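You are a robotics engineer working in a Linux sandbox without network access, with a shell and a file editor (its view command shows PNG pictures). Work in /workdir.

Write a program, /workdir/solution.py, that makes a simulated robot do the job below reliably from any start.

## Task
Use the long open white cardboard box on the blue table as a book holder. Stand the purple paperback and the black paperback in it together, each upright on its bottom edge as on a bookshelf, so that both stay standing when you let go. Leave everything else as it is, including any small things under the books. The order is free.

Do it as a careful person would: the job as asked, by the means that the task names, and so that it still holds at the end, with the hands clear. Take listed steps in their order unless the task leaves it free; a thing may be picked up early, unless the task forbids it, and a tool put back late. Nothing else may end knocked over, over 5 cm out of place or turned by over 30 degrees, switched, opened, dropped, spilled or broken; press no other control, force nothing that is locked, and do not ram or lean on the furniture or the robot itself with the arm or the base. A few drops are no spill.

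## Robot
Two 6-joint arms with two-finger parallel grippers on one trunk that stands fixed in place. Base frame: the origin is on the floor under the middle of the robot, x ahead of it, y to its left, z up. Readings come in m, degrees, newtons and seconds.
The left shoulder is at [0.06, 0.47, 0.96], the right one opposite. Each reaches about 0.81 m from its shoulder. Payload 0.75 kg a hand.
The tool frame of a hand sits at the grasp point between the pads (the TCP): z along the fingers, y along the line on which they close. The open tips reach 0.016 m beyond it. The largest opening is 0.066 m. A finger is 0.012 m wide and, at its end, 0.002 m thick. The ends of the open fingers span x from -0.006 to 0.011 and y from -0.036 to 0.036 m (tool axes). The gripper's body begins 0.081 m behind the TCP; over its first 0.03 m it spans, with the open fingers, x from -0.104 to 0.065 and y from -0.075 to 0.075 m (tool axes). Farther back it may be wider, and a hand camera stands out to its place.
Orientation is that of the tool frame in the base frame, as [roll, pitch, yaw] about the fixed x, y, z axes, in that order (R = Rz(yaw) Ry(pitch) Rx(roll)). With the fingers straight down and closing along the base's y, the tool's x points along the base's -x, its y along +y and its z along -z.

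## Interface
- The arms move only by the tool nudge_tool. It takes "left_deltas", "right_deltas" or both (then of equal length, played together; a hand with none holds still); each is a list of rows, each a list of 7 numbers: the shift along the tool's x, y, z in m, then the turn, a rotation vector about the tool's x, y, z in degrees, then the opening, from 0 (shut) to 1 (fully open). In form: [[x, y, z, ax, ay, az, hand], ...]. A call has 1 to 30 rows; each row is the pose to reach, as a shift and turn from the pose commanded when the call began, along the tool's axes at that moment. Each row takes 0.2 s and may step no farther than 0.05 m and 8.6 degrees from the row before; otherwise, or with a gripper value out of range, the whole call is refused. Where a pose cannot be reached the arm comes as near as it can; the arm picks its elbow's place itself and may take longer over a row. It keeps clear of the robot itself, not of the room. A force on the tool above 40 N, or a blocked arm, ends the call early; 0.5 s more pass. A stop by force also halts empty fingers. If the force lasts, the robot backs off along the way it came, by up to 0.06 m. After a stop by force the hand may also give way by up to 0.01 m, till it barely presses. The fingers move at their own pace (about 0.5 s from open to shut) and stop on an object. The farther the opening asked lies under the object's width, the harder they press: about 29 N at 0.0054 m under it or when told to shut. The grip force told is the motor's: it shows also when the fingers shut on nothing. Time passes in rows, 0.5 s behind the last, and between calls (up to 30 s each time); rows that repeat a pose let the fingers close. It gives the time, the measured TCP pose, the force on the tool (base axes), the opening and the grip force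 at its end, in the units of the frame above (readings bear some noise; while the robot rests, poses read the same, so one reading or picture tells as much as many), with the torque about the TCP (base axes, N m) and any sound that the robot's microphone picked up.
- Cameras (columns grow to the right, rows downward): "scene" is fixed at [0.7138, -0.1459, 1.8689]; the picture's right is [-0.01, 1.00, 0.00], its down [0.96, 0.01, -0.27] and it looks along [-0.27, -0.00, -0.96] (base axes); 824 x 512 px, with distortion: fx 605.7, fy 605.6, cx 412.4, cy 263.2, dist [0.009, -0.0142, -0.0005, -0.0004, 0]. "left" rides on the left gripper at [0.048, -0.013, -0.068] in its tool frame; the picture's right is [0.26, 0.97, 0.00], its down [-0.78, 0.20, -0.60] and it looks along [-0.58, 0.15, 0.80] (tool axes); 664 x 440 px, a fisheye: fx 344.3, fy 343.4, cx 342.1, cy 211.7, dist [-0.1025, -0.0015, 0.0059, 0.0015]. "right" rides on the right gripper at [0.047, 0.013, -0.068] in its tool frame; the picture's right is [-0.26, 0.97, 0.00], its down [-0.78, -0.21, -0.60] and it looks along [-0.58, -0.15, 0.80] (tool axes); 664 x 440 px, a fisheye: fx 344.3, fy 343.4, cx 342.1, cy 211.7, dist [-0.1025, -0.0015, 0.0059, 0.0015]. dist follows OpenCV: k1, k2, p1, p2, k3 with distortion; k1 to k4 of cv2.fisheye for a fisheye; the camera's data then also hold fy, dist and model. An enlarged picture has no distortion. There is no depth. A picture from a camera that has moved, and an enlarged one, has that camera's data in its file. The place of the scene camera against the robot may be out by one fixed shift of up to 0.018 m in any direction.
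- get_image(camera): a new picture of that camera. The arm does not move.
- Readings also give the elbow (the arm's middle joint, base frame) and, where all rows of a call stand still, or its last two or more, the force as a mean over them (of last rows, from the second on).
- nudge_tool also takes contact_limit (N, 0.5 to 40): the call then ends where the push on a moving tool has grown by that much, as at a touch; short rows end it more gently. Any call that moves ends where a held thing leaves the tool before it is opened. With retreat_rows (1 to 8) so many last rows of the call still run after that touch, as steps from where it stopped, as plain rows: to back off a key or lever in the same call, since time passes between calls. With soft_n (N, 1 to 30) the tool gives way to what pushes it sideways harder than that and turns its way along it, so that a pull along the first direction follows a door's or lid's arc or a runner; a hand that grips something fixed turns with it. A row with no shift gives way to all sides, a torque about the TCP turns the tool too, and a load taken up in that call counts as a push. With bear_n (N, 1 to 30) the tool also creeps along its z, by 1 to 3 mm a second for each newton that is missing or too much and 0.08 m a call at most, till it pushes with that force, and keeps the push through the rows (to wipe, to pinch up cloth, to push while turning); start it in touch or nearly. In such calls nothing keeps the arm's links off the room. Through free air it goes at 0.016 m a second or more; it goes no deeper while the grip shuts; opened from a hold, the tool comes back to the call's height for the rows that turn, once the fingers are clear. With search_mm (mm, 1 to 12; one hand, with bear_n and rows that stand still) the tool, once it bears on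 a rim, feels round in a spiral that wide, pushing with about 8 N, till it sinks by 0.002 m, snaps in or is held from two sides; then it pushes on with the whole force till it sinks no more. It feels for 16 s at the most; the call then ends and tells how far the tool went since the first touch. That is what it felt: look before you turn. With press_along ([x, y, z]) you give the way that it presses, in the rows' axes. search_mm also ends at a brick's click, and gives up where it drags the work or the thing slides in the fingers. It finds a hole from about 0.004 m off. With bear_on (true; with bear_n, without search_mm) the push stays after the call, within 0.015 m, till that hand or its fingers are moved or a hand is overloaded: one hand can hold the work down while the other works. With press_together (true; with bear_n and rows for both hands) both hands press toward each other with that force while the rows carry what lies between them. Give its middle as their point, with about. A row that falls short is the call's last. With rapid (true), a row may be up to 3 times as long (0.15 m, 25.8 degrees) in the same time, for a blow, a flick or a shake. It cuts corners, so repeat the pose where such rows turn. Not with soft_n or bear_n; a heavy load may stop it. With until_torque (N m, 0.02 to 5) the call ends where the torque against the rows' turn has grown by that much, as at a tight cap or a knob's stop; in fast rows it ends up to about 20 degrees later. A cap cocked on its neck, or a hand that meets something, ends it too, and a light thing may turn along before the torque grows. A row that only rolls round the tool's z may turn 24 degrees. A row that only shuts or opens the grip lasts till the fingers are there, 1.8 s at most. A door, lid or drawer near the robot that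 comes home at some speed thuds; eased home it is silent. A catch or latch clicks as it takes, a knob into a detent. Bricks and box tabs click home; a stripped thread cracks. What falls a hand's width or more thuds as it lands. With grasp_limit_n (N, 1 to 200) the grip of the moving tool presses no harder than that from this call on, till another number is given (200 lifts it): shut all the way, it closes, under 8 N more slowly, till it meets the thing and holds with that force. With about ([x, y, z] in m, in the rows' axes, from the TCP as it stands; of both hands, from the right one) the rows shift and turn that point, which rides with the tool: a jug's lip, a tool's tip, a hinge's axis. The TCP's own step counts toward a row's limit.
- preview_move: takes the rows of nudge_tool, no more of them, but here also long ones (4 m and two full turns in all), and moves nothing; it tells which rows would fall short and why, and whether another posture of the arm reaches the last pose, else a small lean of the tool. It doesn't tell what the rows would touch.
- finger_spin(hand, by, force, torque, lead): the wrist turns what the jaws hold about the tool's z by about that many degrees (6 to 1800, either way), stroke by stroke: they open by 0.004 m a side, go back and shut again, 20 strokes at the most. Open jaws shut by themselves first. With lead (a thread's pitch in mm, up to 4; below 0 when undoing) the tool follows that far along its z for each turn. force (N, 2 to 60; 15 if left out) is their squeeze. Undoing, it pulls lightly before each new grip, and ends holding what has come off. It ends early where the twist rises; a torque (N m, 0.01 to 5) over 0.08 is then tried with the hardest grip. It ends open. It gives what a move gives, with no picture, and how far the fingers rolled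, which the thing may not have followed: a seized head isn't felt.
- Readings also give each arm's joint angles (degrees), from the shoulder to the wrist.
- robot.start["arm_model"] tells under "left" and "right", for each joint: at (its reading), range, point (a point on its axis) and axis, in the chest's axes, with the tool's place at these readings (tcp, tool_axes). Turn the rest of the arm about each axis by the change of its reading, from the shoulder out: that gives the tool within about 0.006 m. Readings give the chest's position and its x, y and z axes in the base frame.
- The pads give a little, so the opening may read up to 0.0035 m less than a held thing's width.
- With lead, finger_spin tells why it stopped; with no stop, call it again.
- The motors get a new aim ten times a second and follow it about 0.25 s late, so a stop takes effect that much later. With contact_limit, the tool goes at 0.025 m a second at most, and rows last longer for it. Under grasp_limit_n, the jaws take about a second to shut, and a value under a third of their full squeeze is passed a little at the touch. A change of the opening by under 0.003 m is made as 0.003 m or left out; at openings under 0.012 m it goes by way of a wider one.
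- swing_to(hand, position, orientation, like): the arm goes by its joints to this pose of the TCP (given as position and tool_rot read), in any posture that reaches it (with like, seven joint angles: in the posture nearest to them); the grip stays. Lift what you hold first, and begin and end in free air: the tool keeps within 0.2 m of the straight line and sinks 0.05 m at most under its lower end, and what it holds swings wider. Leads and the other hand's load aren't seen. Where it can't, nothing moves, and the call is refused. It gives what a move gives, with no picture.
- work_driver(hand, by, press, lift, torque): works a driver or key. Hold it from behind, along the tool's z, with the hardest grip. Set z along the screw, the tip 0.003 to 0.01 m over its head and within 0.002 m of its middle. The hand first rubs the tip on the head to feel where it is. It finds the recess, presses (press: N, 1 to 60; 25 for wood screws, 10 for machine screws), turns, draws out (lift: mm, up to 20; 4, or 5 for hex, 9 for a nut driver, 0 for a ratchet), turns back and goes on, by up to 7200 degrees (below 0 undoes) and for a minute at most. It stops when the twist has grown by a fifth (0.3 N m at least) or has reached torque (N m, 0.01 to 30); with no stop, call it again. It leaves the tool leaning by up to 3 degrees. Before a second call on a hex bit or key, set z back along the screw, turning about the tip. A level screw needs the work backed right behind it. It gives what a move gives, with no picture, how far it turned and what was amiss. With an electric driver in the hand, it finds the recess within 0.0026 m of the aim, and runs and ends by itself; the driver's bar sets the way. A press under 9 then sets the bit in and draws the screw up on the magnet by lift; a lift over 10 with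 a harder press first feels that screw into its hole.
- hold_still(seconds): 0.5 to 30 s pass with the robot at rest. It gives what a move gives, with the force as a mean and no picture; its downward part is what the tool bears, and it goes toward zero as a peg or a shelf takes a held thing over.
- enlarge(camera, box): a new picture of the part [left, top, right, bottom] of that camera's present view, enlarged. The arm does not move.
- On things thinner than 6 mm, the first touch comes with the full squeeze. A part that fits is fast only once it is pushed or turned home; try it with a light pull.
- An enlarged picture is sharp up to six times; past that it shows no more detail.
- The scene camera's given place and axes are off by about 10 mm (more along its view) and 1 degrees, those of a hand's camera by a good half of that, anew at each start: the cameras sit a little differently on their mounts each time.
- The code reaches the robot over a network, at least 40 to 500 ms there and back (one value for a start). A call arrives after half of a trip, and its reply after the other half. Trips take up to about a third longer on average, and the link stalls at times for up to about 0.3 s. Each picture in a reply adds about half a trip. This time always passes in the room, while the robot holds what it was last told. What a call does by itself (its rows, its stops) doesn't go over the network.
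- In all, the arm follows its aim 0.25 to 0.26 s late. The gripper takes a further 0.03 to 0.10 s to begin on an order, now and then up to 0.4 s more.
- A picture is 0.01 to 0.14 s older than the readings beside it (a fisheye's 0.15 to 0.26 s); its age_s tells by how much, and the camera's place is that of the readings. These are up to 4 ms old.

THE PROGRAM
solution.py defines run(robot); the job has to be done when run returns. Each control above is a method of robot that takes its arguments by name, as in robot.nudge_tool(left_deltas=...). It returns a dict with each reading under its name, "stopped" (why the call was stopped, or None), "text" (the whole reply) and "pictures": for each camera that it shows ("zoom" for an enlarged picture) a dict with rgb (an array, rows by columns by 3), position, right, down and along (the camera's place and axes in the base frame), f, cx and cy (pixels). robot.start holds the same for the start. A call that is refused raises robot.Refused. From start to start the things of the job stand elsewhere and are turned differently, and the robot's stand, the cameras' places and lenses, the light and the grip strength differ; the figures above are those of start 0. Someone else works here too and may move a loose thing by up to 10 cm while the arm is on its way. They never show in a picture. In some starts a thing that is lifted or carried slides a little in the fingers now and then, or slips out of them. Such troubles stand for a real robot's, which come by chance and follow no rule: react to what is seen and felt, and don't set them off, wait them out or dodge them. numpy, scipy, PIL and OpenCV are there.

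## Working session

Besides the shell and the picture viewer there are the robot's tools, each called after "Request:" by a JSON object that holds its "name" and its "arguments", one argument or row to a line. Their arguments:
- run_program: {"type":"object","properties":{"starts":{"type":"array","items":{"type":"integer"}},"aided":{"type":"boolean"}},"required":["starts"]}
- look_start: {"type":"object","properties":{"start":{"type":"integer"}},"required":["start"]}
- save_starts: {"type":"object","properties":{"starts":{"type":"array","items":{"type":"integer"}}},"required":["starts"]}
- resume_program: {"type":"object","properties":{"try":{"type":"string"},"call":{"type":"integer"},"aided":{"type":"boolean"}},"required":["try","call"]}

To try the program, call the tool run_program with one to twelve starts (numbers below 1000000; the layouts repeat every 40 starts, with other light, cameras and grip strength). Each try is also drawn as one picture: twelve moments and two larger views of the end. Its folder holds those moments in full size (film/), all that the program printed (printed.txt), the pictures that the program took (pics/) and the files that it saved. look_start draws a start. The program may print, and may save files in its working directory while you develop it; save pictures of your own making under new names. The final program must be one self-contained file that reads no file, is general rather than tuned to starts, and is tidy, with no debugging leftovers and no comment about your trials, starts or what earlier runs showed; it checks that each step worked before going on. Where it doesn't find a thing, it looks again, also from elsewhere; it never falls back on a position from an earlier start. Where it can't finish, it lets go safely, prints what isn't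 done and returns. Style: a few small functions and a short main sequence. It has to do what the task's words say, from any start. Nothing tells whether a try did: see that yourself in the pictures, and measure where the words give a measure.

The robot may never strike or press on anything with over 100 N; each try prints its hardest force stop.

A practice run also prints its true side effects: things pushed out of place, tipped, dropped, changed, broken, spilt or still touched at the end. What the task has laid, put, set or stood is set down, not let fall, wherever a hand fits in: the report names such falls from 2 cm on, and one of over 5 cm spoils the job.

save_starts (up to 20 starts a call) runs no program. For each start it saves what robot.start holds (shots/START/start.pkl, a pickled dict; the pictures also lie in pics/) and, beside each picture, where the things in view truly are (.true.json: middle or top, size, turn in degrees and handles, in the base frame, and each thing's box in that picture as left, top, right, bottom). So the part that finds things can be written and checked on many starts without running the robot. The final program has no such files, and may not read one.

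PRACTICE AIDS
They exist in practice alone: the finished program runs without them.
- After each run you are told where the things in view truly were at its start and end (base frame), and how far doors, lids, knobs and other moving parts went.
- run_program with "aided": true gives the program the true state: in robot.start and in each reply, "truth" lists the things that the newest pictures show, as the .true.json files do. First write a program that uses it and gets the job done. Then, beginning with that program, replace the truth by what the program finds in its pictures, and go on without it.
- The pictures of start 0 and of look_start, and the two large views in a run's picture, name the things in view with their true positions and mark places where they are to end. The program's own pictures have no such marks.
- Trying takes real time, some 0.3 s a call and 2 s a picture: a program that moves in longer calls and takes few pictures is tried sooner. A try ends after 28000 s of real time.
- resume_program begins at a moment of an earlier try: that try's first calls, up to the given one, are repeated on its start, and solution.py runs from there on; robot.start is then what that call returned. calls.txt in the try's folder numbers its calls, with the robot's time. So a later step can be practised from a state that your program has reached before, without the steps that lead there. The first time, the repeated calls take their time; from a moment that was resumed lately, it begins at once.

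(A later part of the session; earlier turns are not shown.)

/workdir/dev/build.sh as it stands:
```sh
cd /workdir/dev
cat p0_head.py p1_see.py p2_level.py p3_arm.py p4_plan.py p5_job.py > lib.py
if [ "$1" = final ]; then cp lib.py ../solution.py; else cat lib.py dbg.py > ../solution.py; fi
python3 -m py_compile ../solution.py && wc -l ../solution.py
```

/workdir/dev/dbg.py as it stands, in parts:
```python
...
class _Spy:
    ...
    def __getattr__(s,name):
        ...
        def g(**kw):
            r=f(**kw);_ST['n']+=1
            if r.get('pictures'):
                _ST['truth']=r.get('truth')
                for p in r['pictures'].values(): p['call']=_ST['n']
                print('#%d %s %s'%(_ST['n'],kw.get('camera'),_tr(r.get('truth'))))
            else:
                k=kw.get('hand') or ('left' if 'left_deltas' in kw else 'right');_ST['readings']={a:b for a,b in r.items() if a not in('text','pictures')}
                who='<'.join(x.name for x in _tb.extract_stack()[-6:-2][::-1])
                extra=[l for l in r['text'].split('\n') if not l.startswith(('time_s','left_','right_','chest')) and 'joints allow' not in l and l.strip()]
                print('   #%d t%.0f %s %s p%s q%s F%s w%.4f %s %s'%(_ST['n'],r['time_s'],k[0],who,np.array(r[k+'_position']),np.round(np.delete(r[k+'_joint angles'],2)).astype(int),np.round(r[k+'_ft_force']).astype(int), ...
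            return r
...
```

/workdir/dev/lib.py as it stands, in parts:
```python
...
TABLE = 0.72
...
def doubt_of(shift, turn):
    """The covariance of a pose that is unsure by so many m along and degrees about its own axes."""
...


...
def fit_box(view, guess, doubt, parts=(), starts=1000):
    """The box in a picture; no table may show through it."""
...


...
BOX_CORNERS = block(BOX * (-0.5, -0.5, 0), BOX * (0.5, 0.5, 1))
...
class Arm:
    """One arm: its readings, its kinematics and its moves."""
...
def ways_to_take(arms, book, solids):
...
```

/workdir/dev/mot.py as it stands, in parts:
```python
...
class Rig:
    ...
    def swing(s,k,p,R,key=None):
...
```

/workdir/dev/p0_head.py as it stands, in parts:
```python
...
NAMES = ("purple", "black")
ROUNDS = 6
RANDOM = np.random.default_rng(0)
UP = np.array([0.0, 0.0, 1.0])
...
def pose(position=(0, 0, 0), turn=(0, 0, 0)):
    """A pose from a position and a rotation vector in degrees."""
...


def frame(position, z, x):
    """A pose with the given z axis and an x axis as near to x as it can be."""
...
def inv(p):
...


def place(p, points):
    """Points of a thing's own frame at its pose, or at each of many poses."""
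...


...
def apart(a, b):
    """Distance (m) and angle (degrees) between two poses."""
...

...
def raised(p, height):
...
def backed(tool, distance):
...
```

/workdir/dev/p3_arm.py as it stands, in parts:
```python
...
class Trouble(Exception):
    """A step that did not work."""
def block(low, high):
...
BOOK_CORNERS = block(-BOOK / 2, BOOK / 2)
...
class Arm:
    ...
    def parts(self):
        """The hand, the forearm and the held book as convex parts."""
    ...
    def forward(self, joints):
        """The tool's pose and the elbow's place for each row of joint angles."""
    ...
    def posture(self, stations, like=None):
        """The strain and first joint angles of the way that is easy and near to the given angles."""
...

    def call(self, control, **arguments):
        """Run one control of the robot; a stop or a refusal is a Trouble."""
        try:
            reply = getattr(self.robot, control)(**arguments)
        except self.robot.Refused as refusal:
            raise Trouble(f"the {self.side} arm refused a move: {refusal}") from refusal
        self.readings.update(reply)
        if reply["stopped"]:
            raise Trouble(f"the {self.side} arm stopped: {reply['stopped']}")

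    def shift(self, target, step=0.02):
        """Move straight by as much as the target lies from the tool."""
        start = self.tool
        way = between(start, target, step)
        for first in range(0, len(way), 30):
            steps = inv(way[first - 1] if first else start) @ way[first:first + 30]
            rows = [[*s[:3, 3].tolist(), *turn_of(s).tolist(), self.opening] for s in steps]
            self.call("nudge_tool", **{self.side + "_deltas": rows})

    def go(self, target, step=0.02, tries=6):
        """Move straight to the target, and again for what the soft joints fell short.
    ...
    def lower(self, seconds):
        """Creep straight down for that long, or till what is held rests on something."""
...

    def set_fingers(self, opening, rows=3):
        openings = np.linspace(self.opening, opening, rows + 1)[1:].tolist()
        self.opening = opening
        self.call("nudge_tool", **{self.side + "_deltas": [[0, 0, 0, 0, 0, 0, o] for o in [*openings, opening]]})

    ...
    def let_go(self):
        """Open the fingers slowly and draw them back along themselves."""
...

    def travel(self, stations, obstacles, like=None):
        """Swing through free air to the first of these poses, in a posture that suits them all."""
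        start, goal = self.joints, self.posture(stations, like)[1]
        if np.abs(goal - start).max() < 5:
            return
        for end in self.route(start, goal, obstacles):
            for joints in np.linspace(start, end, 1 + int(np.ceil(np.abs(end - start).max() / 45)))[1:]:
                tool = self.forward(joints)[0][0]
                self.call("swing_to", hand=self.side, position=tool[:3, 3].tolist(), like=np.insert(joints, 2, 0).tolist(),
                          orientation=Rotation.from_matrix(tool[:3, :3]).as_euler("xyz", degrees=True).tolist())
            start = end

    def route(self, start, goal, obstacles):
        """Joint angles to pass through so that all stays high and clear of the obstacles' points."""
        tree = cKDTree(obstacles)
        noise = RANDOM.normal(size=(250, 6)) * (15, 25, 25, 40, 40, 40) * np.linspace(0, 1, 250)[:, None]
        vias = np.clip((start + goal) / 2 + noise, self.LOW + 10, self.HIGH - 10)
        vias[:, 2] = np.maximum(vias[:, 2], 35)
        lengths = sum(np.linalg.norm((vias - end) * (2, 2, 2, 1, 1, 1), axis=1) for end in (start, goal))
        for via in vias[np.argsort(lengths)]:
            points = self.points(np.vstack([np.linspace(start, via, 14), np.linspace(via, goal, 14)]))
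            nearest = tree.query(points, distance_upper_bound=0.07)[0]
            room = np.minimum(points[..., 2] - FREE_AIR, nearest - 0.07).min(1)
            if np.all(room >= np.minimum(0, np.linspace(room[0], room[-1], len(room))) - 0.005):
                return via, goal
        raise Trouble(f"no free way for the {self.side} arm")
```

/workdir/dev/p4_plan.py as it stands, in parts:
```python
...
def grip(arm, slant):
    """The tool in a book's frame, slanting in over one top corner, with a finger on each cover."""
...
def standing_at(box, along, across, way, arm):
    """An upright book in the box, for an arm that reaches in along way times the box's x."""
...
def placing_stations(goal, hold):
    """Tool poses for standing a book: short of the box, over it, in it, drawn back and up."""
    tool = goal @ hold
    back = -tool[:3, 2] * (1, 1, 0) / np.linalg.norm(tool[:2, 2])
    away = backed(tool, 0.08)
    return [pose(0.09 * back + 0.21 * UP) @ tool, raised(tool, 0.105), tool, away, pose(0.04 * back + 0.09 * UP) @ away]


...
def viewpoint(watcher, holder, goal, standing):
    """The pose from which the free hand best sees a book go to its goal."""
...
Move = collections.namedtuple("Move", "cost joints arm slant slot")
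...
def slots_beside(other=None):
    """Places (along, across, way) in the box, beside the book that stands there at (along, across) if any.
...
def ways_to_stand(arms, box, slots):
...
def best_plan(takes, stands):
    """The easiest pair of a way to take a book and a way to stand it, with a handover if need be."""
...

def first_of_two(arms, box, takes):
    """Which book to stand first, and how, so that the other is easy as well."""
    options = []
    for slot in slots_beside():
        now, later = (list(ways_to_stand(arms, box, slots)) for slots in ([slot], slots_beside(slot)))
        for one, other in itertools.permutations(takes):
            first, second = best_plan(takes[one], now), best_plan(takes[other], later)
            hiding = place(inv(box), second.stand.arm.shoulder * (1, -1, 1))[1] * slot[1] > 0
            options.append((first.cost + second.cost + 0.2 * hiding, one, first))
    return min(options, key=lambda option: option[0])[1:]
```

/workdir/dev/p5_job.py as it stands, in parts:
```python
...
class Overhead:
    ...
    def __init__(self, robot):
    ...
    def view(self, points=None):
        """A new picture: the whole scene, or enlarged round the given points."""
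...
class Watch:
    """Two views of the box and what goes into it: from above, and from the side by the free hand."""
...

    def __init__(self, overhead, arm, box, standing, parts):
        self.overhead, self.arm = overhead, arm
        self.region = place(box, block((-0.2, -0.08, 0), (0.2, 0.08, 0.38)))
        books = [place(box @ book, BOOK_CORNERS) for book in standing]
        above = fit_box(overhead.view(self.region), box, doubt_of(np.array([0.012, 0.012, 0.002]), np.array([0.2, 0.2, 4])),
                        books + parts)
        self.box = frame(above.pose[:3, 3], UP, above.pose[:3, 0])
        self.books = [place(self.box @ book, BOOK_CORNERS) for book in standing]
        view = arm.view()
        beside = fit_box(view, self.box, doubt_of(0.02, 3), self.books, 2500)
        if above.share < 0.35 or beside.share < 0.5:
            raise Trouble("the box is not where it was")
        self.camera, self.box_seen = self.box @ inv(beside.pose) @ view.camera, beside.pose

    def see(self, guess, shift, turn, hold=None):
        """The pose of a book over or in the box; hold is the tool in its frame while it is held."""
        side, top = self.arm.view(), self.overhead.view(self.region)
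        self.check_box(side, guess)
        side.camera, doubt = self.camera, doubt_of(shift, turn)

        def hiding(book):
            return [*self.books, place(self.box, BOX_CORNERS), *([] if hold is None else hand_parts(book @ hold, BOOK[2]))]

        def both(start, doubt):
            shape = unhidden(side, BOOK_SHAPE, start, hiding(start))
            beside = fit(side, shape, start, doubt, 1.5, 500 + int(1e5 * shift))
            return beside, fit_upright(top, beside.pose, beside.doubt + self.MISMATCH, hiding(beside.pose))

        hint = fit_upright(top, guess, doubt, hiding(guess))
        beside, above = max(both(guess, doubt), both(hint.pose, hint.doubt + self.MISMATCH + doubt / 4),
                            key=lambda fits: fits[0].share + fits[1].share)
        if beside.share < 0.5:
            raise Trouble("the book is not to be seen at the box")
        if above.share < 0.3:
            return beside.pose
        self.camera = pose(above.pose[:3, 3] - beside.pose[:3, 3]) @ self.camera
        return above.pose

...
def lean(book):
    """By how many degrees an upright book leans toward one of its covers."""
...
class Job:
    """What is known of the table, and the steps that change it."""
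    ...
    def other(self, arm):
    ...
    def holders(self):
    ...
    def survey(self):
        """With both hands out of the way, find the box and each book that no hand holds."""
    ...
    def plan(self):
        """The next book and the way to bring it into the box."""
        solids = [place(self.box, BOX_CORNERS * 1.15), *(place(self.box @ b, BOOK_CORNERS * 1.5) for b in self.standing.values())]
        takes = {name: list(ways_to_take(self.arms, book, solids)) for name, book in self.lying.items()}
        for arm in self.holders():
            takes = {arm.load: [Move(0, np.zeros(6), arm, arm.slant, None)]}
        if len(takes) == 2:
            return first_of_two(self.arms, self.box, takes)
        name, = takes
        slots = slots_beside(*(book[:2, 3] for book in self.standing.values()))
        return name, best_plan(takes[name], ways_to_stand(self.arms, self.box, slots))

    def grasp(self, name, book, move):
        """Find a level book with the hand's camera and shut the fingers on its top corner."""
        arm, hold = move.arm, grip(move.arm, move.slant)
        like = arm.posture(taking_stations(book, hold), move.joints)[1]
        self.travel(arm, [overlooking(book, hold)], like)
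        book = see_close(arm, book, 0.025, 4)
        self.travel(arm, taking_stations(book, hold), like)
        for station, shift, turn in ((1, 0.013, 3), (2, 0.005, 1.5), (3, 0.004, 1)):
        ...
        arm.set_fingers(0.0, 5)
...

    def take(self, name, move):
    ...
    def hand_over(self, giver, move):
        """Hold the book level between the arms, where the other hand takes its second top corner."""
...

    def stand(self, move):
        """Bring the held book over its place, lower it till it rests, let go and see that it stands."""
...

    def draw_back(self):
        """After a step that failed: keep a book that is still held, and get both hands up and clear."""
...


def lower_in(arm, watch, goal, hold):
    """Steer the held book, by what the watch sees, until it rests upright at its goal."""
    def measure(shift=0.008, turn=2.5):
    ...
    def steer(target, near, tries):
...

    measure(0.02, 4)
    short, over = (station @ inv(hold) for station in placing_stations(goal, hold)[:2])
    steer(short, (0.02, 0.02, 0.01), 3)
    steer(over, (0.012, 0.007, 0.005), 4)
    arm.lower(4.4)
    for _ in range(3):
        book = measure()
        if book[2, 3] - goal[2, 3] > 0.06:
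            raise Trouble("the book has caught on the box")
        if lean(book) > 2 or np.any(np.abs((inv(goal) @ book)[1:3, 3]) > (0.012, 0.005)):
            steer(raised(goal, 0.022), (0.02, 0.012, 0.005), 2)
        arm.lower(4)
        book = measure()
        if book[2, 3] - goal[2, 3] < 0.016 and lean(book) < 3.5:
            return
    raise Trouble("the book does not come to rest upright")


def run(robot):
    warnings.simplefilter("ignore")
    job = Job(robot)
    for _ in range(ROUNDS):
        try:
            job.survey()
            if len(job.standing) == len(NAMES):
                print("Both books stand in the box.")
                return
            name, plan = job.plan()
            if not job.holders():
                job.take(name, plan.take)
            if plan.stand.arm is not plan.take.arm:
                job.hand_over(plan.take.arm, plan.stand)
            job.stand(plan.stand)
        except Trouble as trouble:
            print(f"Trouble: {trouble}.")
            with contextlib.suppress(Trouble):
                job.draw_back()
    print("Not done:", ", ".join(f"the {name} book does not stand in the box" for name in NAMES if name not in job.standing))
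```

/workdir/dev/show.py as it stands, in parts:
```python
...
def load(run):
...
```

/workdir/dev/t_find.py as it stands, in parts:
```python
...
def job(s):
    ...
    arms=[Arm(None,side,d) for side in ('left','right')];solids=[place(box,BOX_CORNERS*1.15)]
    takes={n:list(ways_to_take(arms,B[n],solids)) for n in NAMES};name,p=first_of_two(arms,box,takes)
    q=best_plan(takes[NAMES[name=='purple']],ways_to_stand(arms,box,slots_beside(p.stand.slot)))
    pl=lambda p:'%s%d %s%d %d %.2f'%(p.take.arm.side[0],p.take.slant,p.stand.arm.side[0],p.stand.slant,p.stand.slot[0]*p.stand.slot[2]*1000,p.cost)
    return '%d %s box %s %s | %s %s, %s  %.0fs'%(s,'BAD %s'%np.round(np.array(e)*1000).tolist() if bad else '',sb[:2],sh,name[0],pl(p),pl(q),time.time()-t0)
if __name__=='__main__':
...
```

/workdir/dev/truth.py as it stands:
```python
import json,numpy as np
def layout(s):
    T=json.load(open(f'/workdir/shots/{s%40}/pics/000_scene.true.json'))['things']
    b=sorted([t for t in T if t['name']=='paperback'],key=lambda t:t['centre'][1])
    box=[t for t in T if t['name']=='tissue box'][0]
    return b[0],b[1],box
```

```bash
cd /workdir/dev; python3 - <<'E'
s=open('p3_arm.py').read()
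old=s[s.index('    def call(self, control'):s.index('    def shift(self')]
s=s.replace(old,'''    def call(self, control, **arguments):
        """Run one control of the robot; a stop is a Trouble."""
        reply = getattr(self.robot, control)(**arguments)
        self.readings.update(reply)
        if reply["stopped"]:
            raise Trouble(f"the {self.side} arm stopped: {reply['stopped']}")

''')
s=s.replace('''    def set_fingers(self, opening''','''    def set_down(self):
        for _ in range(4):
            height = self.tool[2, 3]
            self.lower(3)
            if height - self.tool[2, 3] < 0.006:
                return

    def set_fingers(self, opening''')
old=s[s.index('    def travel(self, stations'):s.index('    def route(self')]
s=s.replace(old,'''    def swing(self, joints):
        tool = self.forward(joints)[0][0]
        self.call("swing_to", hand=self.side, position=tool[:3, 3].tolist(), like=np.insert(joints, 2, 0).tolist(),
                  orientation=Rotation.from_matrix(tool[:3, :3]).as_euler("xyz", degrees=True).tolist())

    def travel(self, stations, obstacles, like=None):
        """Swing through free air to the first of these poses, in a posture that suits them all."""
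        goal = self.posture(stations, like)[1]
        for _ in range(4):
            with contextlib.suppress(self.robot.Refused):
                for joints in self.route(self.joints, goal, obstacles) if np.abs(goal - self.joints).max() > 5 else []:
                    self.swing(joints)
                return
        raise Trouble(f"the {self.side} arm cannot swing to its place")

''')
s=s.replace('''                return via, goal
''','''                way = [joints for a, b in ((start, via), (via, goal))
                       for joints in np.linspace(a, b, 1 + int(np.ceil(np.abs(b - a).max() / 45)))[1:]]
                return [joints for joints in way[:-1] if abs(joints[4]) > 12] + [goal]
''')
open('p3_arm.py','w').write(s)

s=open('p4_plan.py').read()
s=s.replace('''    """Tool poses for standing a book: short of the box, over it, in it, drawn back and up."""''','''    """Tool poses for standing a book: high up, short of the box, over it, in it, drawn back and clear."""''')
s=s.replace('''    away = backed(tool, 0.08)
    return [pose(0.09 * back + 0.21 * UP) @ tool, raised(tool, 0.105), tool, away, pose(0.04 * back + 0.09 * UP) @ away]
''','''    short, away = pose(0.1 * back + 0.22 * UP) @ tool, backed(tool, 0.08)
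    return [pose(0.02 * back + 0.07 * UP) @ short, short, raised(tool, 0.105), tool, away, pose(0.04 * back + 0.09 * UP) @ away]
''')
s=s.replace('''def first_of_two(arms, box, takes):
    """Which book to stand first, and how, so that the other is easy as well."""''','''def first_of_two(arms, box, takes, orders):
    """Which book to stand first, and how, so that the other is easy as well."""''')
s=s.replace("for one, other in itertools.permutations(takes):","for one, other in orders:")
open('p4_plan.py','w').write(s)

s=open('p5_job.py').read()
old=s[s.index('    def __init__(self, overhead, arm, box, standing, parts):'):s.index('    def see(self, guess')]
s=s.replace(old,'''    def __init__(self, overhead, arm, box, standing):
        self.overhead, self.arm = overhead, arm
        self.region = place(box, block((-0.2, -0.08, 0), (0.2, 0.08, 0.38)))
        self.books = [place(box @ book, BOOK_CORNERS) for book in standing]
        above = fit_box(overhead.view(self.region), box, doubt_of(np.array([0.004, 0.004, 0.002]), np.array([0.2, 0.2, 1.5])),
                        self.books + arm.parts(), 300)
        self.box, view = frame(above.pose[:3, 3], UP, above.pose[:3, 0]), arm.view()
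        beside = fit_box(view, self.box, doubt_of(0.02, 3), self.books, 2500)
        if above.share < 0.45 or beside.share < 0.5 or apart(box, self.box)[0] > 0.008:
            raise Trouble("the box is not where it was")
        self.camera, self.box_seen = self.box @ inv(beside.pose) @ view.camera, beside.pose

''')
old=s[s.index('        for arm in self.holders():\n            takes = '):s.index('    def grasp(self')]
s=s.replace(old,'''        held = {arm.load: [Move(0, np.zeros(6), arm, arm.slant, None)] for arm in self.holders()}
        takes = {**held, **takes}
        if len(takes) == 2:
            return first_of_two(self.arms, self.box, takes, list(itertools.permutations(takes))[:2 - len(held)])
        name, = takes
        slots = slots_beside(*(book[:2, 3] for book in self.standing.values()))
        return name, best_plan(takes[name], ways_to_stand(self.arms, self.box, slots))

''')
old=s[s.index('    def stand(self, move):'):s.index('    def draw_back(self):')]
s=s.replace(old,'''    def fetch(self, name, plan):
        """Get the book into the hand that is to stand it."""
        if not self.holders():
            self.take(name, plan.take)
        if plan.stand.arm is not plan.take.arm:
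            self.hand_over(plan.take.arm, plan.stand)

    def stand(self, move):
        """Bring the held book over its place, lower it till it rests, let go and see that it stands."""
        arm, watcher, name, hold = move.arm, self.other(move.arm), move.arm.load, grip(move.arm, move.slant)
        goal, standing = standing_at(self.box, *move.slot, arm), list(self.standing.values())
        self.travel(watcher, [viewpoint(watcher, arm, goal, [self.box @ book for book in standing])])
        watch = Watch(self.overhead, watcher, self.box, standing)
        self.box = watch.box
        goal = standing_at(self.box, *move.slot, arm)
        self.travel(arm, placing_stations(goal, hold))
        arm.go(placing_stations(goal, hold)[1], tries=1)
        lower_in(arm, watch, goal, hold)
        arm.let_go()
        arm.go(placing_stations(goal, inv(arm.held))[-1], tries=1)
        book = watch.see(goal, 0.008, 2.5)
        if lean(book) > 4:
            raise Trouble(f"the {name} book does not stand upright")
        self.standing[name] = inv(self.box) @ book

''')
old=s[s.index('    measure(0.02, 4)'):]
s=s.replace(old,'''    measure(0.02, 4)
    short, over = (station @ inv(hold) for station in placing_stations(goal, hold)[1:3])
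    steer(short, (0.02, 0.02, 0.01), 3)
    steer(over, (0.012, 0.007, 0.005), 4)
    arm.lower(4.4)
    book = measure()
    for _ in range(3):
        if lean(book) > 2 or np.any(np.abs((inv(goal) @ book)[1:3, 3]) > (0.012, 0.005)):
            steer(raised(goal, max(book[2, 3] - goal[2, 3], 0.022)), (0.02, 0.012, 0.005), 2)
        arm.set_down()
        book = measure()
        if book[2, 3] - goal[2, 3] > 0.016:
            raise Trouble("the book has caught on something")
        if lean(book) < 3.5:
            return
    raise Trouble("the book does not come to rest upright")


def run(robot):
    warnings.simplefilter("ignore")
    job = Job(robot)
    for _ in range(ROUNDS):
        try:
            job.survey()
            if len(job.standing) == len(NAMES):
                print("Both books stand in the box.")
                return
            name, plan = job.plan()
            if plan.stand.arm.load:
                job.stand(plan.stand)
            else:
                job.fetch(name, plan)
        except (Trouble, robot.Refused) as trouble:
            print(f"Trouble: {trouble}.")
            with contextlib.suppress(Trouble, robot.Refused):
                job.draw_back()
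    print("Not done:", ", ".join(f"the {name} book does not stand in the box" for name in NAMES if name not in job.standing))
''')
open('p5_job.py','w').write(s)
s=open('p0_head.py').read()
s=s.replace("ROUNDS = 6","ROUNDS = 11")
open('p0_head.py','w').write(s)
s=open('t_find.py').read()
s=s.replace("first_of_two(arms,box,takes)","first_of_two(arms,box,takes,list(itertools.permutations(takes)))")
s=s.replace("return '%d %s box %s %s | %s %s, %s  %.0fs'%(s,'BAD %s'%np.round(np.array(e)*1000).tolist() if bad else '',sb[:2],sh,name[0],pl(p),pl(q),time.time()-t0)","return '%d %s %s %s, %s'%(s,'BAD %s'%np.round(np.array(e)*1000).tolist() if bad else '',name[0],pl(p),pl(q))")
open('t_find.py','w').write(s)
s=open('dbg.py').read()
s=s.replace("            r=f(**kw);_ST['n']+=1\n","""            try: r=f(**kw);_ST['n']+=1
            except s.Refused as e: print('REFUSED after #%d'%_ST['n'],e,np.round(kw.get('like',0)));print('refused after',_ST['n'],file=_ST['out']);raise
""")
open('dbg.py','w').write(s)
E
sh build.sh; OMP_NUM_THREADS=1 python3 t_find.py 0 40 | paste - - | column -t -s $'\t'
```

```text
1114 ../solution.pybash: column: command not found
```

```bash
cd /workdir/dev; OMP_NUM_THREADS=1 python3 t_find.py 0 40 | paste - -
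```

```text
0  b l75 l75 -18 0.44, r75 r75 -17 0.55	1  b l60 l60 18 0.33, r45 l60 -17 1.11
2  p r45 l75 0 1.22, l60 l60 -35 0.47	3  b l60 r75 0 1.18, r60 r60 -35 0.43
4  p r60 r60 -18 0.31, l75 l75 -17 0.39	5  b l45 l45 18 0.37, r60 l45 -17 1.21
6  b l60 r60 18 1.13, r60 r60 -17 0.33	7  p r60 r60 18 0.31, l60 r60 -17 1.12
8  b l45 l45 0 0.37, r60 l45 -35 1.28	9  p r60 l75 18 1.23, l60 l60 -17 0.35
10  b l45 l45 18 0.36, r60 l45 -17 1.14	11  b l60 r60 18 1.13, r60 r60 -17 0.32
12  b l60 l60 18 0.31, r60 l60 -17 1.11	13  b l60 l60 -18 0.29, r75 r75 -17 0.37
14  p r75 r75 0 0.42, l45 r75 -35 1.47	15  b l60 l60 18 0.34, r60 l60 -17 1.11
16  p r45 r45 18 0.37, l60 r45 -17 1.17	17  p r75 r75 0 0.42, l60 r75 -35 7.60
18  p r60 l75 0 1.18, l60 l60 -35 0.59	19  p r60 r60 0 0.32, l60 r60 -35 1.28
20  b l45 l45 18 0.38, r60 l45 -17 1.16	21  b l45 l45 0 0.51, r60 l45 -35 1.26
22  p r60 r60 0 0.40, l75 l75 -35 0.78	23  p r45 r45 18 0.37, l60 r75 -17 1.19
24  b l60 l60 18 0.33, r60 l60 -17 1.11	25  p r60 r60 18 0.33, l60 r60 -17 1.13
26  p r45 r45 18 0.68, l60 r45 -17 1.84	27  p r60 l60 18 1.11, l60 l60 -17 0.31
28  p r75 r75 18 0.57, l75 l75 -17 0.50	29  b l60 r60 18 1.13, r60 r60 -17 0.32
30  p r60 l60 18 1.15, l60 l60 -17 0.33	31  b l60 l60 -18 0.30, r75 r75 -17 0.76
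32  p r45 l75 0 1.41, l75 l75 -35 1.61	33  b l60 l60 18 0.32, r60 l60 -17 1.11
34  p r60 r60 18 0.34, l60 r45 -17 1.14	35  p r75 r75 18 0.42, l60 r75 -17 1.46
36  p r60 r60 18 0.35, l60 r75 -17 1.19	37  b l60 r60 18 1.13, r60 r60 -17 0.31
38  b l60 r60 18 1.13, r60 r60 -17 0.32	39  p r45 l75 0 1.27, l60 l60 -35 0.43
```

```bash
cd /workdir/dev; cat > t_plan2.py <<'E'
from lib import *
import lib,sys,pickle
from truth import *
from multiprocessing import Pool
d=pickle.load(open('../shots/0/start.pkl','rb'));arms=[Arm(None,side,d) for side in ('left','right')]
def world(s):
    T=layout(s);box=pose((*T[2]['centre'][:2],TABLE),(0,0,T[2]['yaw']))
    return box,{n:pose(t['centre'],(0,0,h)) for n,t,h in zip(NAMES,T,(-7.5,-4.3))}
def job(a):
    s,(b1,u1,b2,u2)=a
    def placing_stations(goal, hold):
        tool = goal @ hold
        back = -tool[:3, 2] * (1, 1, 0) / np.linalg.norm(tool[:2, 2])
        short, away = pose(b1 * back + u1 * UP) @ tool, backed(tool, 0.08)
        return [pose(b2 * back + u2 * UP) @ short, short, raised(tool, 0.105), tool, away, pose(0.04 * back + 0.09 * UP) @ away]
    lib.placing_stations=placing_stations
    box,B=world(s);solids=[place(box,BOX_CORNERS*1.15)]
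    takes={n:list(ways_to_take(arms,B[n],solids)) for n in NAMES};name,p=first_of_two(arms,box,takes,list(itertools.permutations(takes)))
    q=best_plan(takes[NAMES[name=='purple']],ways_to_stand(arms,box,slots_beside(p.stand.slot)))
    return max(p.stand.cost,q.stand.cost),(p.take.arm is not p.stand.arm)+(q.take.arm is not q.stand.arm)
if __name__=='__main__':
    P=Pool(2)
    for c in [(.09,.21,0,.001),(.1,.22,.02,.07),(.1,.22,0,.05),(.1,.22,.04,.04),(.1,.22,-.03,.06),(.11,.21,.05,.03)]:
        r=np.array(P.map(job,[(s,c) for s in range(40)]));o=np.argsort(-r[:,0])[:6]
        print(c,[(int(i),round(float(r[i,0]),2)) for i in o],r[:,1].sum())
E
OMP_NUM_THREADS=1 python3 t_plan2.py
```

```text
(0.09, 0.21, 0, 0.001) [(32, 1.07), (19, 0.5), (17, 0.49), (26, 0.39), (21, 0.3), (14, 0.3)] 29.0
(0.1, 0.22, 0.02, 0.07) [(17, 2.26), (32, 1.07), (31, 0.49), (6, 0.46), (28, 0.43), (26, 0.39)] 33.0
(0.1, 0.22, 0, 0.05) [(17, 1.33), (32, 1.07), (26, 0.39), (35, 0.35), (25, 0.33), (21, 0.3)] 32.0
(0.1, 0.22, 0.04, 0.04) [(32, 1.07), (17, 0.81), (26, 0.39), (25, 0.33), (21, 0.3), (14, 0.3)] 32.0
(0.1, 0.22, -0.03, 0.06) [(32, 2.79), (17, 2.6), (21, 0.94), (6, 0.44), (35, 0.4), (25, 0.39)] 32.0
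(0.11, 0.21, 0.05, 0.03) [(32, 1.07), (18, 0.66), (17, 0.51), (26, 0.39), (21, 0.3), (14, 0.3)] 31.0
```

```bash
cd /workdir/dev; sed -i 's/pose(0.02 \* back + 0.07 \* UP) @ short/pose(0.04 * (back + UP)) @ short/' p4_plan.py; sh build.sh; cat > sumr.sh <<'E'
# usage: sumr.sh RUN : per-start digest
for d in /workdir/runs/$(printf %03d $1)_start*; do echo "== $d"; grep -E "PLAN|TROUBLE|REFUSED" $d/trace.txt | cut -c1-150; done
E
```

```text
1114 ../solution.py
```

Request:
{"name": "run_program", "arguments": {
  "starts": [3,16,23,24,25,26,27,28],
  "aided": true
}}

```text
start 3: the program ran to its end; ended at 220 s after 192 calls; force stops 0; side effects: paperback is still touched; picture: runs/014_start3/film.png
truly, at the start (base frame, m): paperback middle [0.551, -0.188, 0.799], turned 88.0 degrees; tissue box middle [0.562, 0.077, 0.756], turned -115.0 degrees; paperback middle [0.55, 0.307, 0.799], turned 88.0 degrees; soap box middle [0.55, 0.3, 0.771], turned -180.0 degrees; power bank middle [0.55, 0.3, 0.746], turned -180.0 degrees; wallet middle [0.55, 0.3, 0.729], turned -180.0 degrees
truly, at the end (base frame, m): paperback middle [0.551, -0.188, 0.799], turned 88.0 degrees; tissue box middle [0.562, 0.077, 0.756], turned -115.0 degrees; paperback middle [0.552, -0.011, 1.144], turned 79.0 degrees
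truly, parts that move: back right wheel turns from 0 (shut) to 360 (open) degrees: 0 at the start, 0 to 0 on the way, 0 at the end; back right castor turns from 0 (shut) to 360 (open) degrees: -2.2 at the start, -2.2 to -2.2 on the way, -2.2 at the end; lid inner wheel turns from 0 (shut) to 360 (open) degrees: 0 at the start, 0 to 0 on the way, 0 at the end; lid inner castor turns from 0 (shut) to 360 (open) degrees: 1.9 at the start, 1.9 to 1.9 on the way, 1.9 at the end; back left wheel turns from 0 (shut) to 360 (open) degrees: -0 at the start, -0 to -0 on the way, -0 at the end; back left castor turns from 0 (shut) to 360 (open) degrees: 2.2 at the start, 2.2 to 2.2 on the way, 2.2 at the end
refused after 64
refused after 64
refused after 64
refused after 64
TROUBLE #64 the right arm cannot swing to its place travel<travel<park<survey<g
refused after 73
refused after 73
refused after 73
refused after 73
TROUBLE #73 the right arm cannot swing to its place travel<travel<park<survey<g
refused after 82
refused after 82
refused after 82
refused after 82
TROUBLE #82 the right arm cannot swing to its place travel<travel<park<survey<g
refused after 91
refused after 91
refused after 91
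refused after 91
TROUBLE #91 the right arm cannot swing to its place travel<travel<park<survey<g
refused after 100
refused after 100
refused after 100
refused after 100
TROUBLE #100 the right arm cannot swing to its place travel<travel<park<survey<g
refused after 109
refused after 109
refused after 109
refused after 109
TROUBLE #109 the right arm cannot swing to its place travel<travel<park<survey<g
refused after 118
refused after 118
refused after 118
refused after 118
TROUBLE #118 the right arm cannot swing to its place travel<travel<park<survey<g
refused after 127
refused after 127
refused after 127
refused after 127
TROUBLE #127 the right arm cannot swing to its place travel<travel<park<survey<g
refused after 136
refused after 136
refused after 136
refused after 136
TROUBLE #136 the right arm cannot swing to its place travel<travel<park<survey<g
refused after 145
refused after 145
refused after 145
refused after 145
TROUBLE #145 the right arm cannot swing to its place travel<travel<park<survey<g
Not done: the purple book does not stand in the box, the black book does not stand in the box

start 16: the program ran to its end; ended at 307 s after 240 calls; force stops 0; side effects: none; picture: runs/014_start16/film.png
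truly, at the start (base frame, m): paperback middle [0.551, -0.288, 0.799], turned 88.0 degrees; tissue box middle [0.544, -0.021, 0.756], turned -142.0 degrees; paperback middle [0.55, 0.207, 0.799], turned 88.0 degrees; power bank middle [0.55, 0.2, 0.746], turned -180.0 degrees; wallet middle [0.55, 0.2, 0.729], turned 180.0 degrees
truly, at the end (base frame, m): paperback middle [0.572, -0.02, 0.812], turned -51.0 degrees; tissue box middle [0.544, -0.021, 0.756], turned -142.0 degrees; paperback middle [0.518, -0.001, 0.812], turned -53.0 degrees
truly, parts that move: back right wheel turns from 0 (shut) to 360 (open) degrees: 0 at the start, 0 to 0 on the way, 0 at the end; back right castor turns from 0 (shut) to 360 (open) degrees: -2.2 at the start, -2.2 to -2.2 on the way, -2.2 at the end; lid inner wheel turns from 0 (shut) to 360 (open) degrees: 0 at the start, 0 to 0 on the way, 0 at the end; lid inner castor turns from 0 (shut) to 360 (open) degrees: 1.9 at the start, 1.9 to 1.9 on the way, 1.9 at the end; back left wheel turns from 0 (shut) to 360 (open) degrees: -0 at the start, -0 to -0 on the way, -0 at the end; back left castor turns from 0 (shut) to 360 (open) degrees: 2.2 at the start, 2.2 to 2.2 on the way, 2.2 at the end
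refused after 148
refused after 148
refused after 148
refused after 148
TROUBLE #148 the right arm cannot swing to its place travel<travel<park<survey<g
refused after 157
refused after 157
refused after 157
refused after 157
TROUBLE #157 the right arm cannot swing to its place travel<travel<park<survey<g
refused after 166
refused after 166
refused after 166
refused after 166
TROUBLE #166 the right arm cannot swing to its place travel<travel<park<survey<g
Both books stand in the box.

start 23: the program ran to its end; ended at 277 s after 222 calls; force stops 0; side effects: paperback is still touched; picture: runs/014_start23/film.png
truly, at the start (base frame, m): paperback middle [0.551, -0.288, 0.799], turned 88.0 degrees; tissue box middle [0.5, -0.041, 0.756], turned -126.0 degrees; paperback middle [0.55, 0.207, 0.799], turned 88.0 degrees; power bank middle [0.55, 0.2, 0.746], turned -180.0 degrees; wallet middle [0.55, 0.2, 0.729], turned 180.0 degrees; back left wheel middle [0.728, 0.149, 0.754], turned to -0.0 degrees (shut 0.0, open 360.0); back left castor middle [0.748, 0.139, 0.754], turned to 2.2 degrees (shut 0.0, open 360.0)
truly, at the end (base frame, m): paperback middle [0.674, -0.418, 1.091], turned 29.0 degrees; tissue box middle [0.5, -0.041, 0.756], turned -126.0 degrees; paperback middle [0.536, -0.034, 0.812], turned -35.0 degrees; soap box middle [0.55, -0.3, 0.771], turned 180.0 degrees; soap box middle [0.55, -0.3, 0.737], turned 180.0 degrees
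truly, parts that move: back left wheel turns from 0 (shut) to 360 (open) degrees: -0 at the start, -0 to -0 on the way, -0 at the end; back left castor turns from 0 (shut) to 360 (open) degrees: 2.2 at the start, 2.2 to 2.2 on the way, 2.2 at the end; back right wheel turns from 0 (shut) to 360 (open) degrees: 0 at the start, 0 to 0 on the way, 0 at the end; lid inner wheel turns from 0 (shut) to 360 (open) degrees: 0 at the start, 0 to 0 on the way, 0 at the end; lid inner castor turns from 0 (shut) to 360 (open) degrees: 1.9 at the start, 1.9 to 1.9 on the way, 1.9 at the end; lid outer wheel turns from 0 (shut) to 360 (open) degrees: -0 at the start, -0 to -0 on the way, -0 at the end; back right castor turns from 0 (shut) to 360 (open) degrees: -2.2 at the start, -2.2 to -2.2 on the way, -2.2 at the end
refused after 54
refused after 54
refused after 54
refused after 54
TROUBLE #54 the right arm cannot swing to its place travel<travel<park<survey<g
refused after 63
refused after 63
refused after 63
refused after 63
TROUBLE #63 the right arm cannot swing to its place travel<travel<park<survey<g
refused after 138
refused after 138
refused after 138
refused after 138
TROUBLE #138 the right arm cannot swing to its place travel<travel<park<survey<g
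refused after 147
refused after 147
refused after 147
refused after 147
TROUBLE #147 the right arm cannot swing to its place travel<travel<park<survey<g
refused after 156
refused after 156
refused after 156
refused after 156
TROUBLE #156 the right arm cannot swing to its place travel<travel<park<survey<g
refused after 165
refused after 165
refused after 165
refused after 165
TROUBLE #165 the right arm cannot swing to its place travel<travel<park<survey<g
refused after 174
refused after 174
refused after 174
refused after 174
TROUBLE #174 the right arm cannot swing to its place travel<travel<park<survey<g
refused after 183
refused after 183
refused after 183
refused after 183
TROUBLE #183 the right arm cannot swing to its place travel<travel<park<survey<g
Not done: the purple book does not stand in the box

start 24: the program ran to its end; ended at 155 s after 156 calls; force stops 0; side effects: paperback is still touched; picture: runs/014_start24/film.png
truly, at the start (base frame, m): paperback middle [0.551, -0.238, 0.799], turned 88.0 degrees; tissue box middle [0.553, -0.034, 0.756], turned -67.0 degrees; paperback middle [0.55, 0.257, 0.799], turned 88.0 degrees; power bank middle [0.55, 0.25, 0.746], turned -180.0 degrees; wallet middle [0.55, 0.25, 0.729], turned 180.0 degrees; back left wheel middle [0.728, 0.199, 0.754], turned to -0.0 degrees (shut 0.0, open 360.0); back left castor middle [0.748, 0.189, 0.754], turned to 2.2 degrees (shut 0.0, open 360.0)
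truly, at the end (base frame, m): paperback middle [0.551, -0.238, 0.799], turned 88.0 degrees; tissue box middle [0.553, -0.034, 0.756], turned -67.0 degrees; paperback middle [0.68, 0.385, 1.132], turned -19.0 degrees; soap box middle [0.55, 0.25, 0.771], turned -180.0 degrees; power bank middle [0.55, 0.25, 0.746], turned -180.0 degrees; back right wheel middle [0.728, 0.495, 0.754], turned to 0.0 degrees (shut 0.0, open 360.0); back right castor middle [0.748, 0.505, 0.754], turned to -2.2 degrees (shut 0.0, open 360.0)
truly, parts that move: back left wheel turns from 0 (shut) to 360 (open) degrees: -0 at the start, -0 to -0 on the way, -0 at the end; back left castor turns from 0 (shut) to 360 (open) degrees: 2.2 at the start, 2.2 to 2.2 on the way, 2.2 at the end; back right wheel turns from 0 (shut) to 360 (open) degrees: 0 at the start, 0 to 0 on the way, 0 at the end; lid inner wheel turns from 0 (shut) to 360 (open) degrees: 0 at the start, 0 to 0 on the way, 0 at the end; lid inner castor turns from 0 (shut) to 360 (open) degrees: 1.9 at the start, 1.9 to 1.9 on the way, 1.9 at the end; back right castor turns from 0 (shut) to 360 (open) degrees: -2.2 at the start, -2.2 to -2.2 on the way, -2.2 at the end; lid outer wheel turns from 0 (shut) to 360 (open) degrees: -0 at the start, -0 to -0 on the way, -0 at the end
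refused after 28
refused after 28
refused after 28
refused after 28
TROUBLE #28 the left arm cannot swing to its place travel<travel<park<survey<g
refused after 37
refused after 37
refused after 37
refused after 37
TROUBLE #37 the left arm cannot swing to its place travel<travel<park<survey<g
refused after 46
refused after 46
refused after 46
refused after 46
TROUBLE #46 the left arm cannot swing to its place travel<travel<park<survey<g
refused after 55
refused after 55
refused after 55
refused after 55
TROUBLE #55 the left arm cannot swing to its place travel<travel<park<survey<g
refused after 64
refused after 64
refused after 64
refused after 64
TROUBLE #64 the left arm cannot swing to its place travel<travel<park<survey<g
refused after 73
refused after 73
refused after 73
refused after 73
TROUBLE #73 the left arm cannot swing to its place travel<travel<park<survey<g
refused after 82
refused after 82
refused after 82
refused after 82
TROUBLE #82 the left arm cannot swing to its place travel<travel<park<survey<g
refused after 91
refused after 91
refused after 91
refused after 91
TROUBLE #91 the left arm cannot swing to its place travel<travel<park<survey<g
refused after 100
refused after 100
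refused after 100
refused after 100
TROUBLE #100 the left arm cannot swing to its place travel<travel<park<survey<g
refused after 109
refused after 109
refused after 109
refused after 109
TROUBLE #109 the left arm cannot swing to its place travel<travel<park<survey<g
Not done: the purple book does not stand in the box, the black book does not stand in the box

start 25: the program ran to its end; ended at 351 s after 234 calls; force stops 0; side effects: paperback was dropped, not set down; picture: runs/014_start25/film.png
truly, at the start (base frame, m): paperback middle [0.501, -0.188, 0.799], turned 88.0 degrees; tissue box middle [0.469, 0.024, 0.756], turned 16.0 degrees; paperback middle [0.5, 0.307, 0.799], turned 88.0 degrees; soap box middle [0.5, 0.3, 0.771], turned 180.0 degrees; power bank middle [0.5, 0.3, 0.746], turned -180.0 degrees; wallet middle [0.5, 0.3, 0.729], turned 180.0 degrees; soap box middle [0.5, -0.2, 0.737], turned 180.0 degrees; back left wheel middle [0.678, 0.249, 0.754], turned to -0.0 degrees (shut 0.0, open 360.0); back left castor middle [0.698, 0.239, 0.754], turned to 2.2 degrees (shut 0.0, open 360.0)
truly, at the end (base frame, m): paperback middle [0.501, -0.188, 0.799], turned 88.0 degrees; tissue box middle [0.469, 0.024, 0.756], turned 16.0 degrees; paperback middle [0.463, 0.655, 0.731], turned -25.0 degrees
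truly, parts that move: back left wheel turns from 0 (shut) to 360 (open) degrees: -0 at the start, -0 to -0 on the way, -0 at the end; back left castor turns from 0 (shut) to 360 (open) degrees: 2.2 at the start, 2.2 to 2.2 on the way, 2.2 at the end; back right wheel turns from 0 (shut) to 360 (open) degrees: 0 at the start, 0 to 0 on the way, 0 at the end; back right castor turns from 0 (shut) to 360 (open) degrees: -2.2 at the start, -2.2 to -2.2 on the way, -2.2 at the end; lid inner wheel turns from 0 (shut) to 360 (open) degrees: 0 at the start, 0 to 0 on the way, 0 at the end; lid inner castor turns from 0 (shut) to 360 (open) degrees: 1.9 at the start, 1.9 to 1.9 on the way, 1.9 at the end
refused after 40
refused after 40
refused after 40
refused after 40
TROUBLE #40 the left arm cannot swing to its place travel<travel<hand_over<fetch
refused after 55
refused after 55
refused after 55
refused after 55
TROUBLE #55 the left arm cannot swing to its place travel<travel<hand_over<fetch
refused after 70
refused after 70
refused after 70
refused after 70
TROUBLE #70 the left arm cannot swing to its place travel<travel<hand_over<fetch
refused after 85
refused after 85
refused after 85
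refused after 85
TROUBLE #85 the left arm cannot swing to its place travel<travel<hand_over<fetch
refused after 100
refused after 100
refused after 100
refused after 100
TROUBLE #100 the left arm cannot swing to its place travel<travel<hand_over<fetch
TROUBLE #111 the left arm stopped: stopped (left hand): the held thing left the tool; the commanded pose is now the measured one call<swing<travel<travel<park<survey<g
TROUBLE #133 the right hand's camera does not show the book where it should be see_close<grasp<take<fetch
refused after 158
refused after 158
refused after 158
refused after 158
TROUBLE #158 the right arm cannot swing to its place travel<travel<grasp<take<fetch
TROUBLE #178 the right hand's camera does not show the book where it should be see_close<grasp<take<fetch
TROUBLE #201 the right hand's camera does not show the book where it should be see_close<grasp<take<fetch
Not done: the purple book does not stand in the box, the black book does not stand in the box

start 26: the program ran to its end; ended at 301 s after 202 calls; force stops 0; side effects: none; picture: runs/014_start26/film.png
truly, at the start (base frame, m): paperback middle [0.501, -0.288, 0.799], turned 88.0 degrees; tissue box middle [0.503, -0.078, 0.756], turned 39.0 degrees; paperback middle [0.5, 0.207, 0.799], turned 88.0 degrees; power bank middle [0.5, 0.2, 0.746], turned -180.0 degrees; wallet middle [0.5, 0.2, 0.729], turned 180.0 degrees; back left wheel middle [0.678, 0.149, 0.754], turned to -0.0 degrees (shut 0.0, open 360.0); back left castor middle [0.698, 0.139, 0.754], turned to 2.2 degrees (shut 0.0, open 360.0)
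truly, at the end (base frame, m): paperback middle [0.539, -0.088, 0.812], turned -51.0 degrees; tissue box middle [0.503, -0.078, 0.756], turned 39.0 degrees; paperback middle [0.48, -0.073, 0.812], turned -51.0 degrees
truly, parts that move: back left wheel turns from 0 (shut) to 360 (open) degrees: -0 at the start, -0 to -0 on the way, -0 at the end; back left castor turns from 0 (shut) to 360 (open) degrees: 2.2 at the start, 2.2 to 2.2 on the way, 2.2 at the end; back right wheel turns from 0 (shut) to 360 (open) degrees: 0 at the start, 0 to 0 on the way, 0 at the end; back right castor turns from 0 (shut) to 360 (open) degrees: -2.2 at the start, -2.2 to -2.2 on the way, -2.2 at the end; lid inner wheel turns from 0 (shut) to 360 (open) degrees: 0 at the start, 0 to 0 on the way, 0 at the end; lid inner castor turns from 0 (shut) to 360 (open) degrees: 1.9 at the start, 1.9 to 1.9 on the way, 1.9 at the end
refused after 118
refused after 118
refused after 118
refused after 118
TROUBLE #118 the right arm cannot swing to its place travel<travel<park<survey<g
refused after 127
refused after 127
refused after 127
refused after 127
TROUBLE #127 the right arm cannot swing to its place travel<travel<park<survey<g
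refused after 136
refused after 136
refused after 136
refused after 136
TROUBLE #136 the right arm cannot swing to its place travel<travel<park<survey<g
Both books stand in the box.

start 27: the program ran to its end; ended at 270 s after 208 calls; force stops 0; side effects: none; picture: runs/014_start27/film.png
truly, at the start (base frame, m): paperback middle [0.551, -0.188, 0.799], turned 88.0 degrees; tissue box middle [0.517, 0.136, 0.756], turned 171.0 degrees; paperback middle [0.55, 0.307, 0.799], turned 88.0 degrees; soap box middle [0.55, 0.3, 0.771], turned 180.0 degrees; power bank middle [0.55, 0.3, 0.746], turned -180.0 degrees; wallet middle [0.55, 0.3, 0.729], turned 180.0 degrees
truly, at the end (base frame, m): paperback middle [0.545, 0.155, 0.812], turned 81.0 degrees; tissue box middle [0.517, 0.136, 0.756], turned 171.0 degrees; paperback middle [0.507, 0.099, 0.812], turned 81.0 degrees
truly, parts that move: back left wheel turns from 0 (shut) to 360 (open) degrees: -0 at the start, -0 to -0 on the way, -0 at the end; back left castor turns from 0 (shut) to 360 (open) degrees: 2.2 at the start, 2.2 to 2.2 on the way, 2.2 at the end; back right wheel turns from 0 (shut) to 360 (open) degrees: 0 at the start, 0 to 0 on the way, 0 at the end; back right castor turns from 0 (shut) to 360 (open) degrees: -2.2 at the start, -2.2 to -2.2 on the way, -2.2 at the end; lid inner castor turns from 0 (shut) to 360 (open) degrees: 1.9 at the start, 1.9 to 1.9 on the way, 1.9 at the end; lid inner wheel turns from 0 (shut) to 360 (open) degrees: 0 at the start, 0 to 0 on the way, 0 at the end
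refused after 52
refused after 52
refused after 52
refused after 52
TROUBLE #52 the left arm cannot swing to its place travel<travel<park<survey<g
refused after 61
refused after 61
refused after 61
refused after 61
TROUBLE #61 the left arm cannot swing to its place travel<travel<park<survey<g
refused after 70
refused after 70
refused after 70
refused after 70
TROUBLE #70 the left arm cannot swing to its place travel<travel<park<survey<g
Both books stand in the box.

start 28: the program ran to its end; ended at 273 s after 154 calls; force stops 0; side effects: none; picture: runs/014_start28/film.png
truly, at the start (base frame, m): paperback middle [0.501, -0.288, 0.799], turned 88.0 degrees; tissue box middle [0.53, -0.136, 0.756], turned 149.0 degrees; paperback middle [0.5, 0.207, 0.799], turned 88.0 degrees; soap box middle [0.5, 0.2, 0.771], turned -180.0 degrees; soap box middle [0.5, -0.3, 0.737], turned -180.0 degrees; power bank middle [0.5, 0.2, 0.746], turned -180.0 degrees; wallet middle [0.5, 0.2, 0.729], turned -180.0 degrees; back left wheel middle [0.678, 0.149, 0.754], turned to -0.0 degrees (shut 0.0, open 360.0); back left castor middle [0.698, 0.139, 0.754], turned to 2.2 degrees (shut 0.0, open 360.0)
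truly, at the end (base frame, m): paperback middle [0.532, -0.168, 0.812], turned -121.0 degrees; tissue box middle [0.53, -0.136, 0.756], turned 149.0 degrees; paperback middle [0.533, -0.11, 0.812], turned 59.0 degrees
truly, parts that move: back left wheel turns from 0 (shut) to 360 (open) degrees: -0 at the start, -0 to -0 on the way, -0 at the end; back left castor turns from 0 (shut) to 360 (open) degrees: 2.2 at the start, 2.2 to 2.2 on the way, 2.2 at the end; back right wheel turns from 0 (shut) to 360 (open) degrees: 0 at the start, 0 to 0 on the way, 0 at the end; back right castor turns from 0 (shut) to 360 (open) degrees: -2.2 at the start, -2.2 to -2.2 on the way, -2.2 at the end; lid inner wheel turns from 0 (shut) to 360 (open) degrees: 0 at the start, 0 to 0 on the way, 0 at the end; lid inner castor turns from 0 (shut) to 360 (open) degrees: 1.9 at the start, 1.9 to 1.9 on the way, 1.9 at the end
Both books stand in the box.
```

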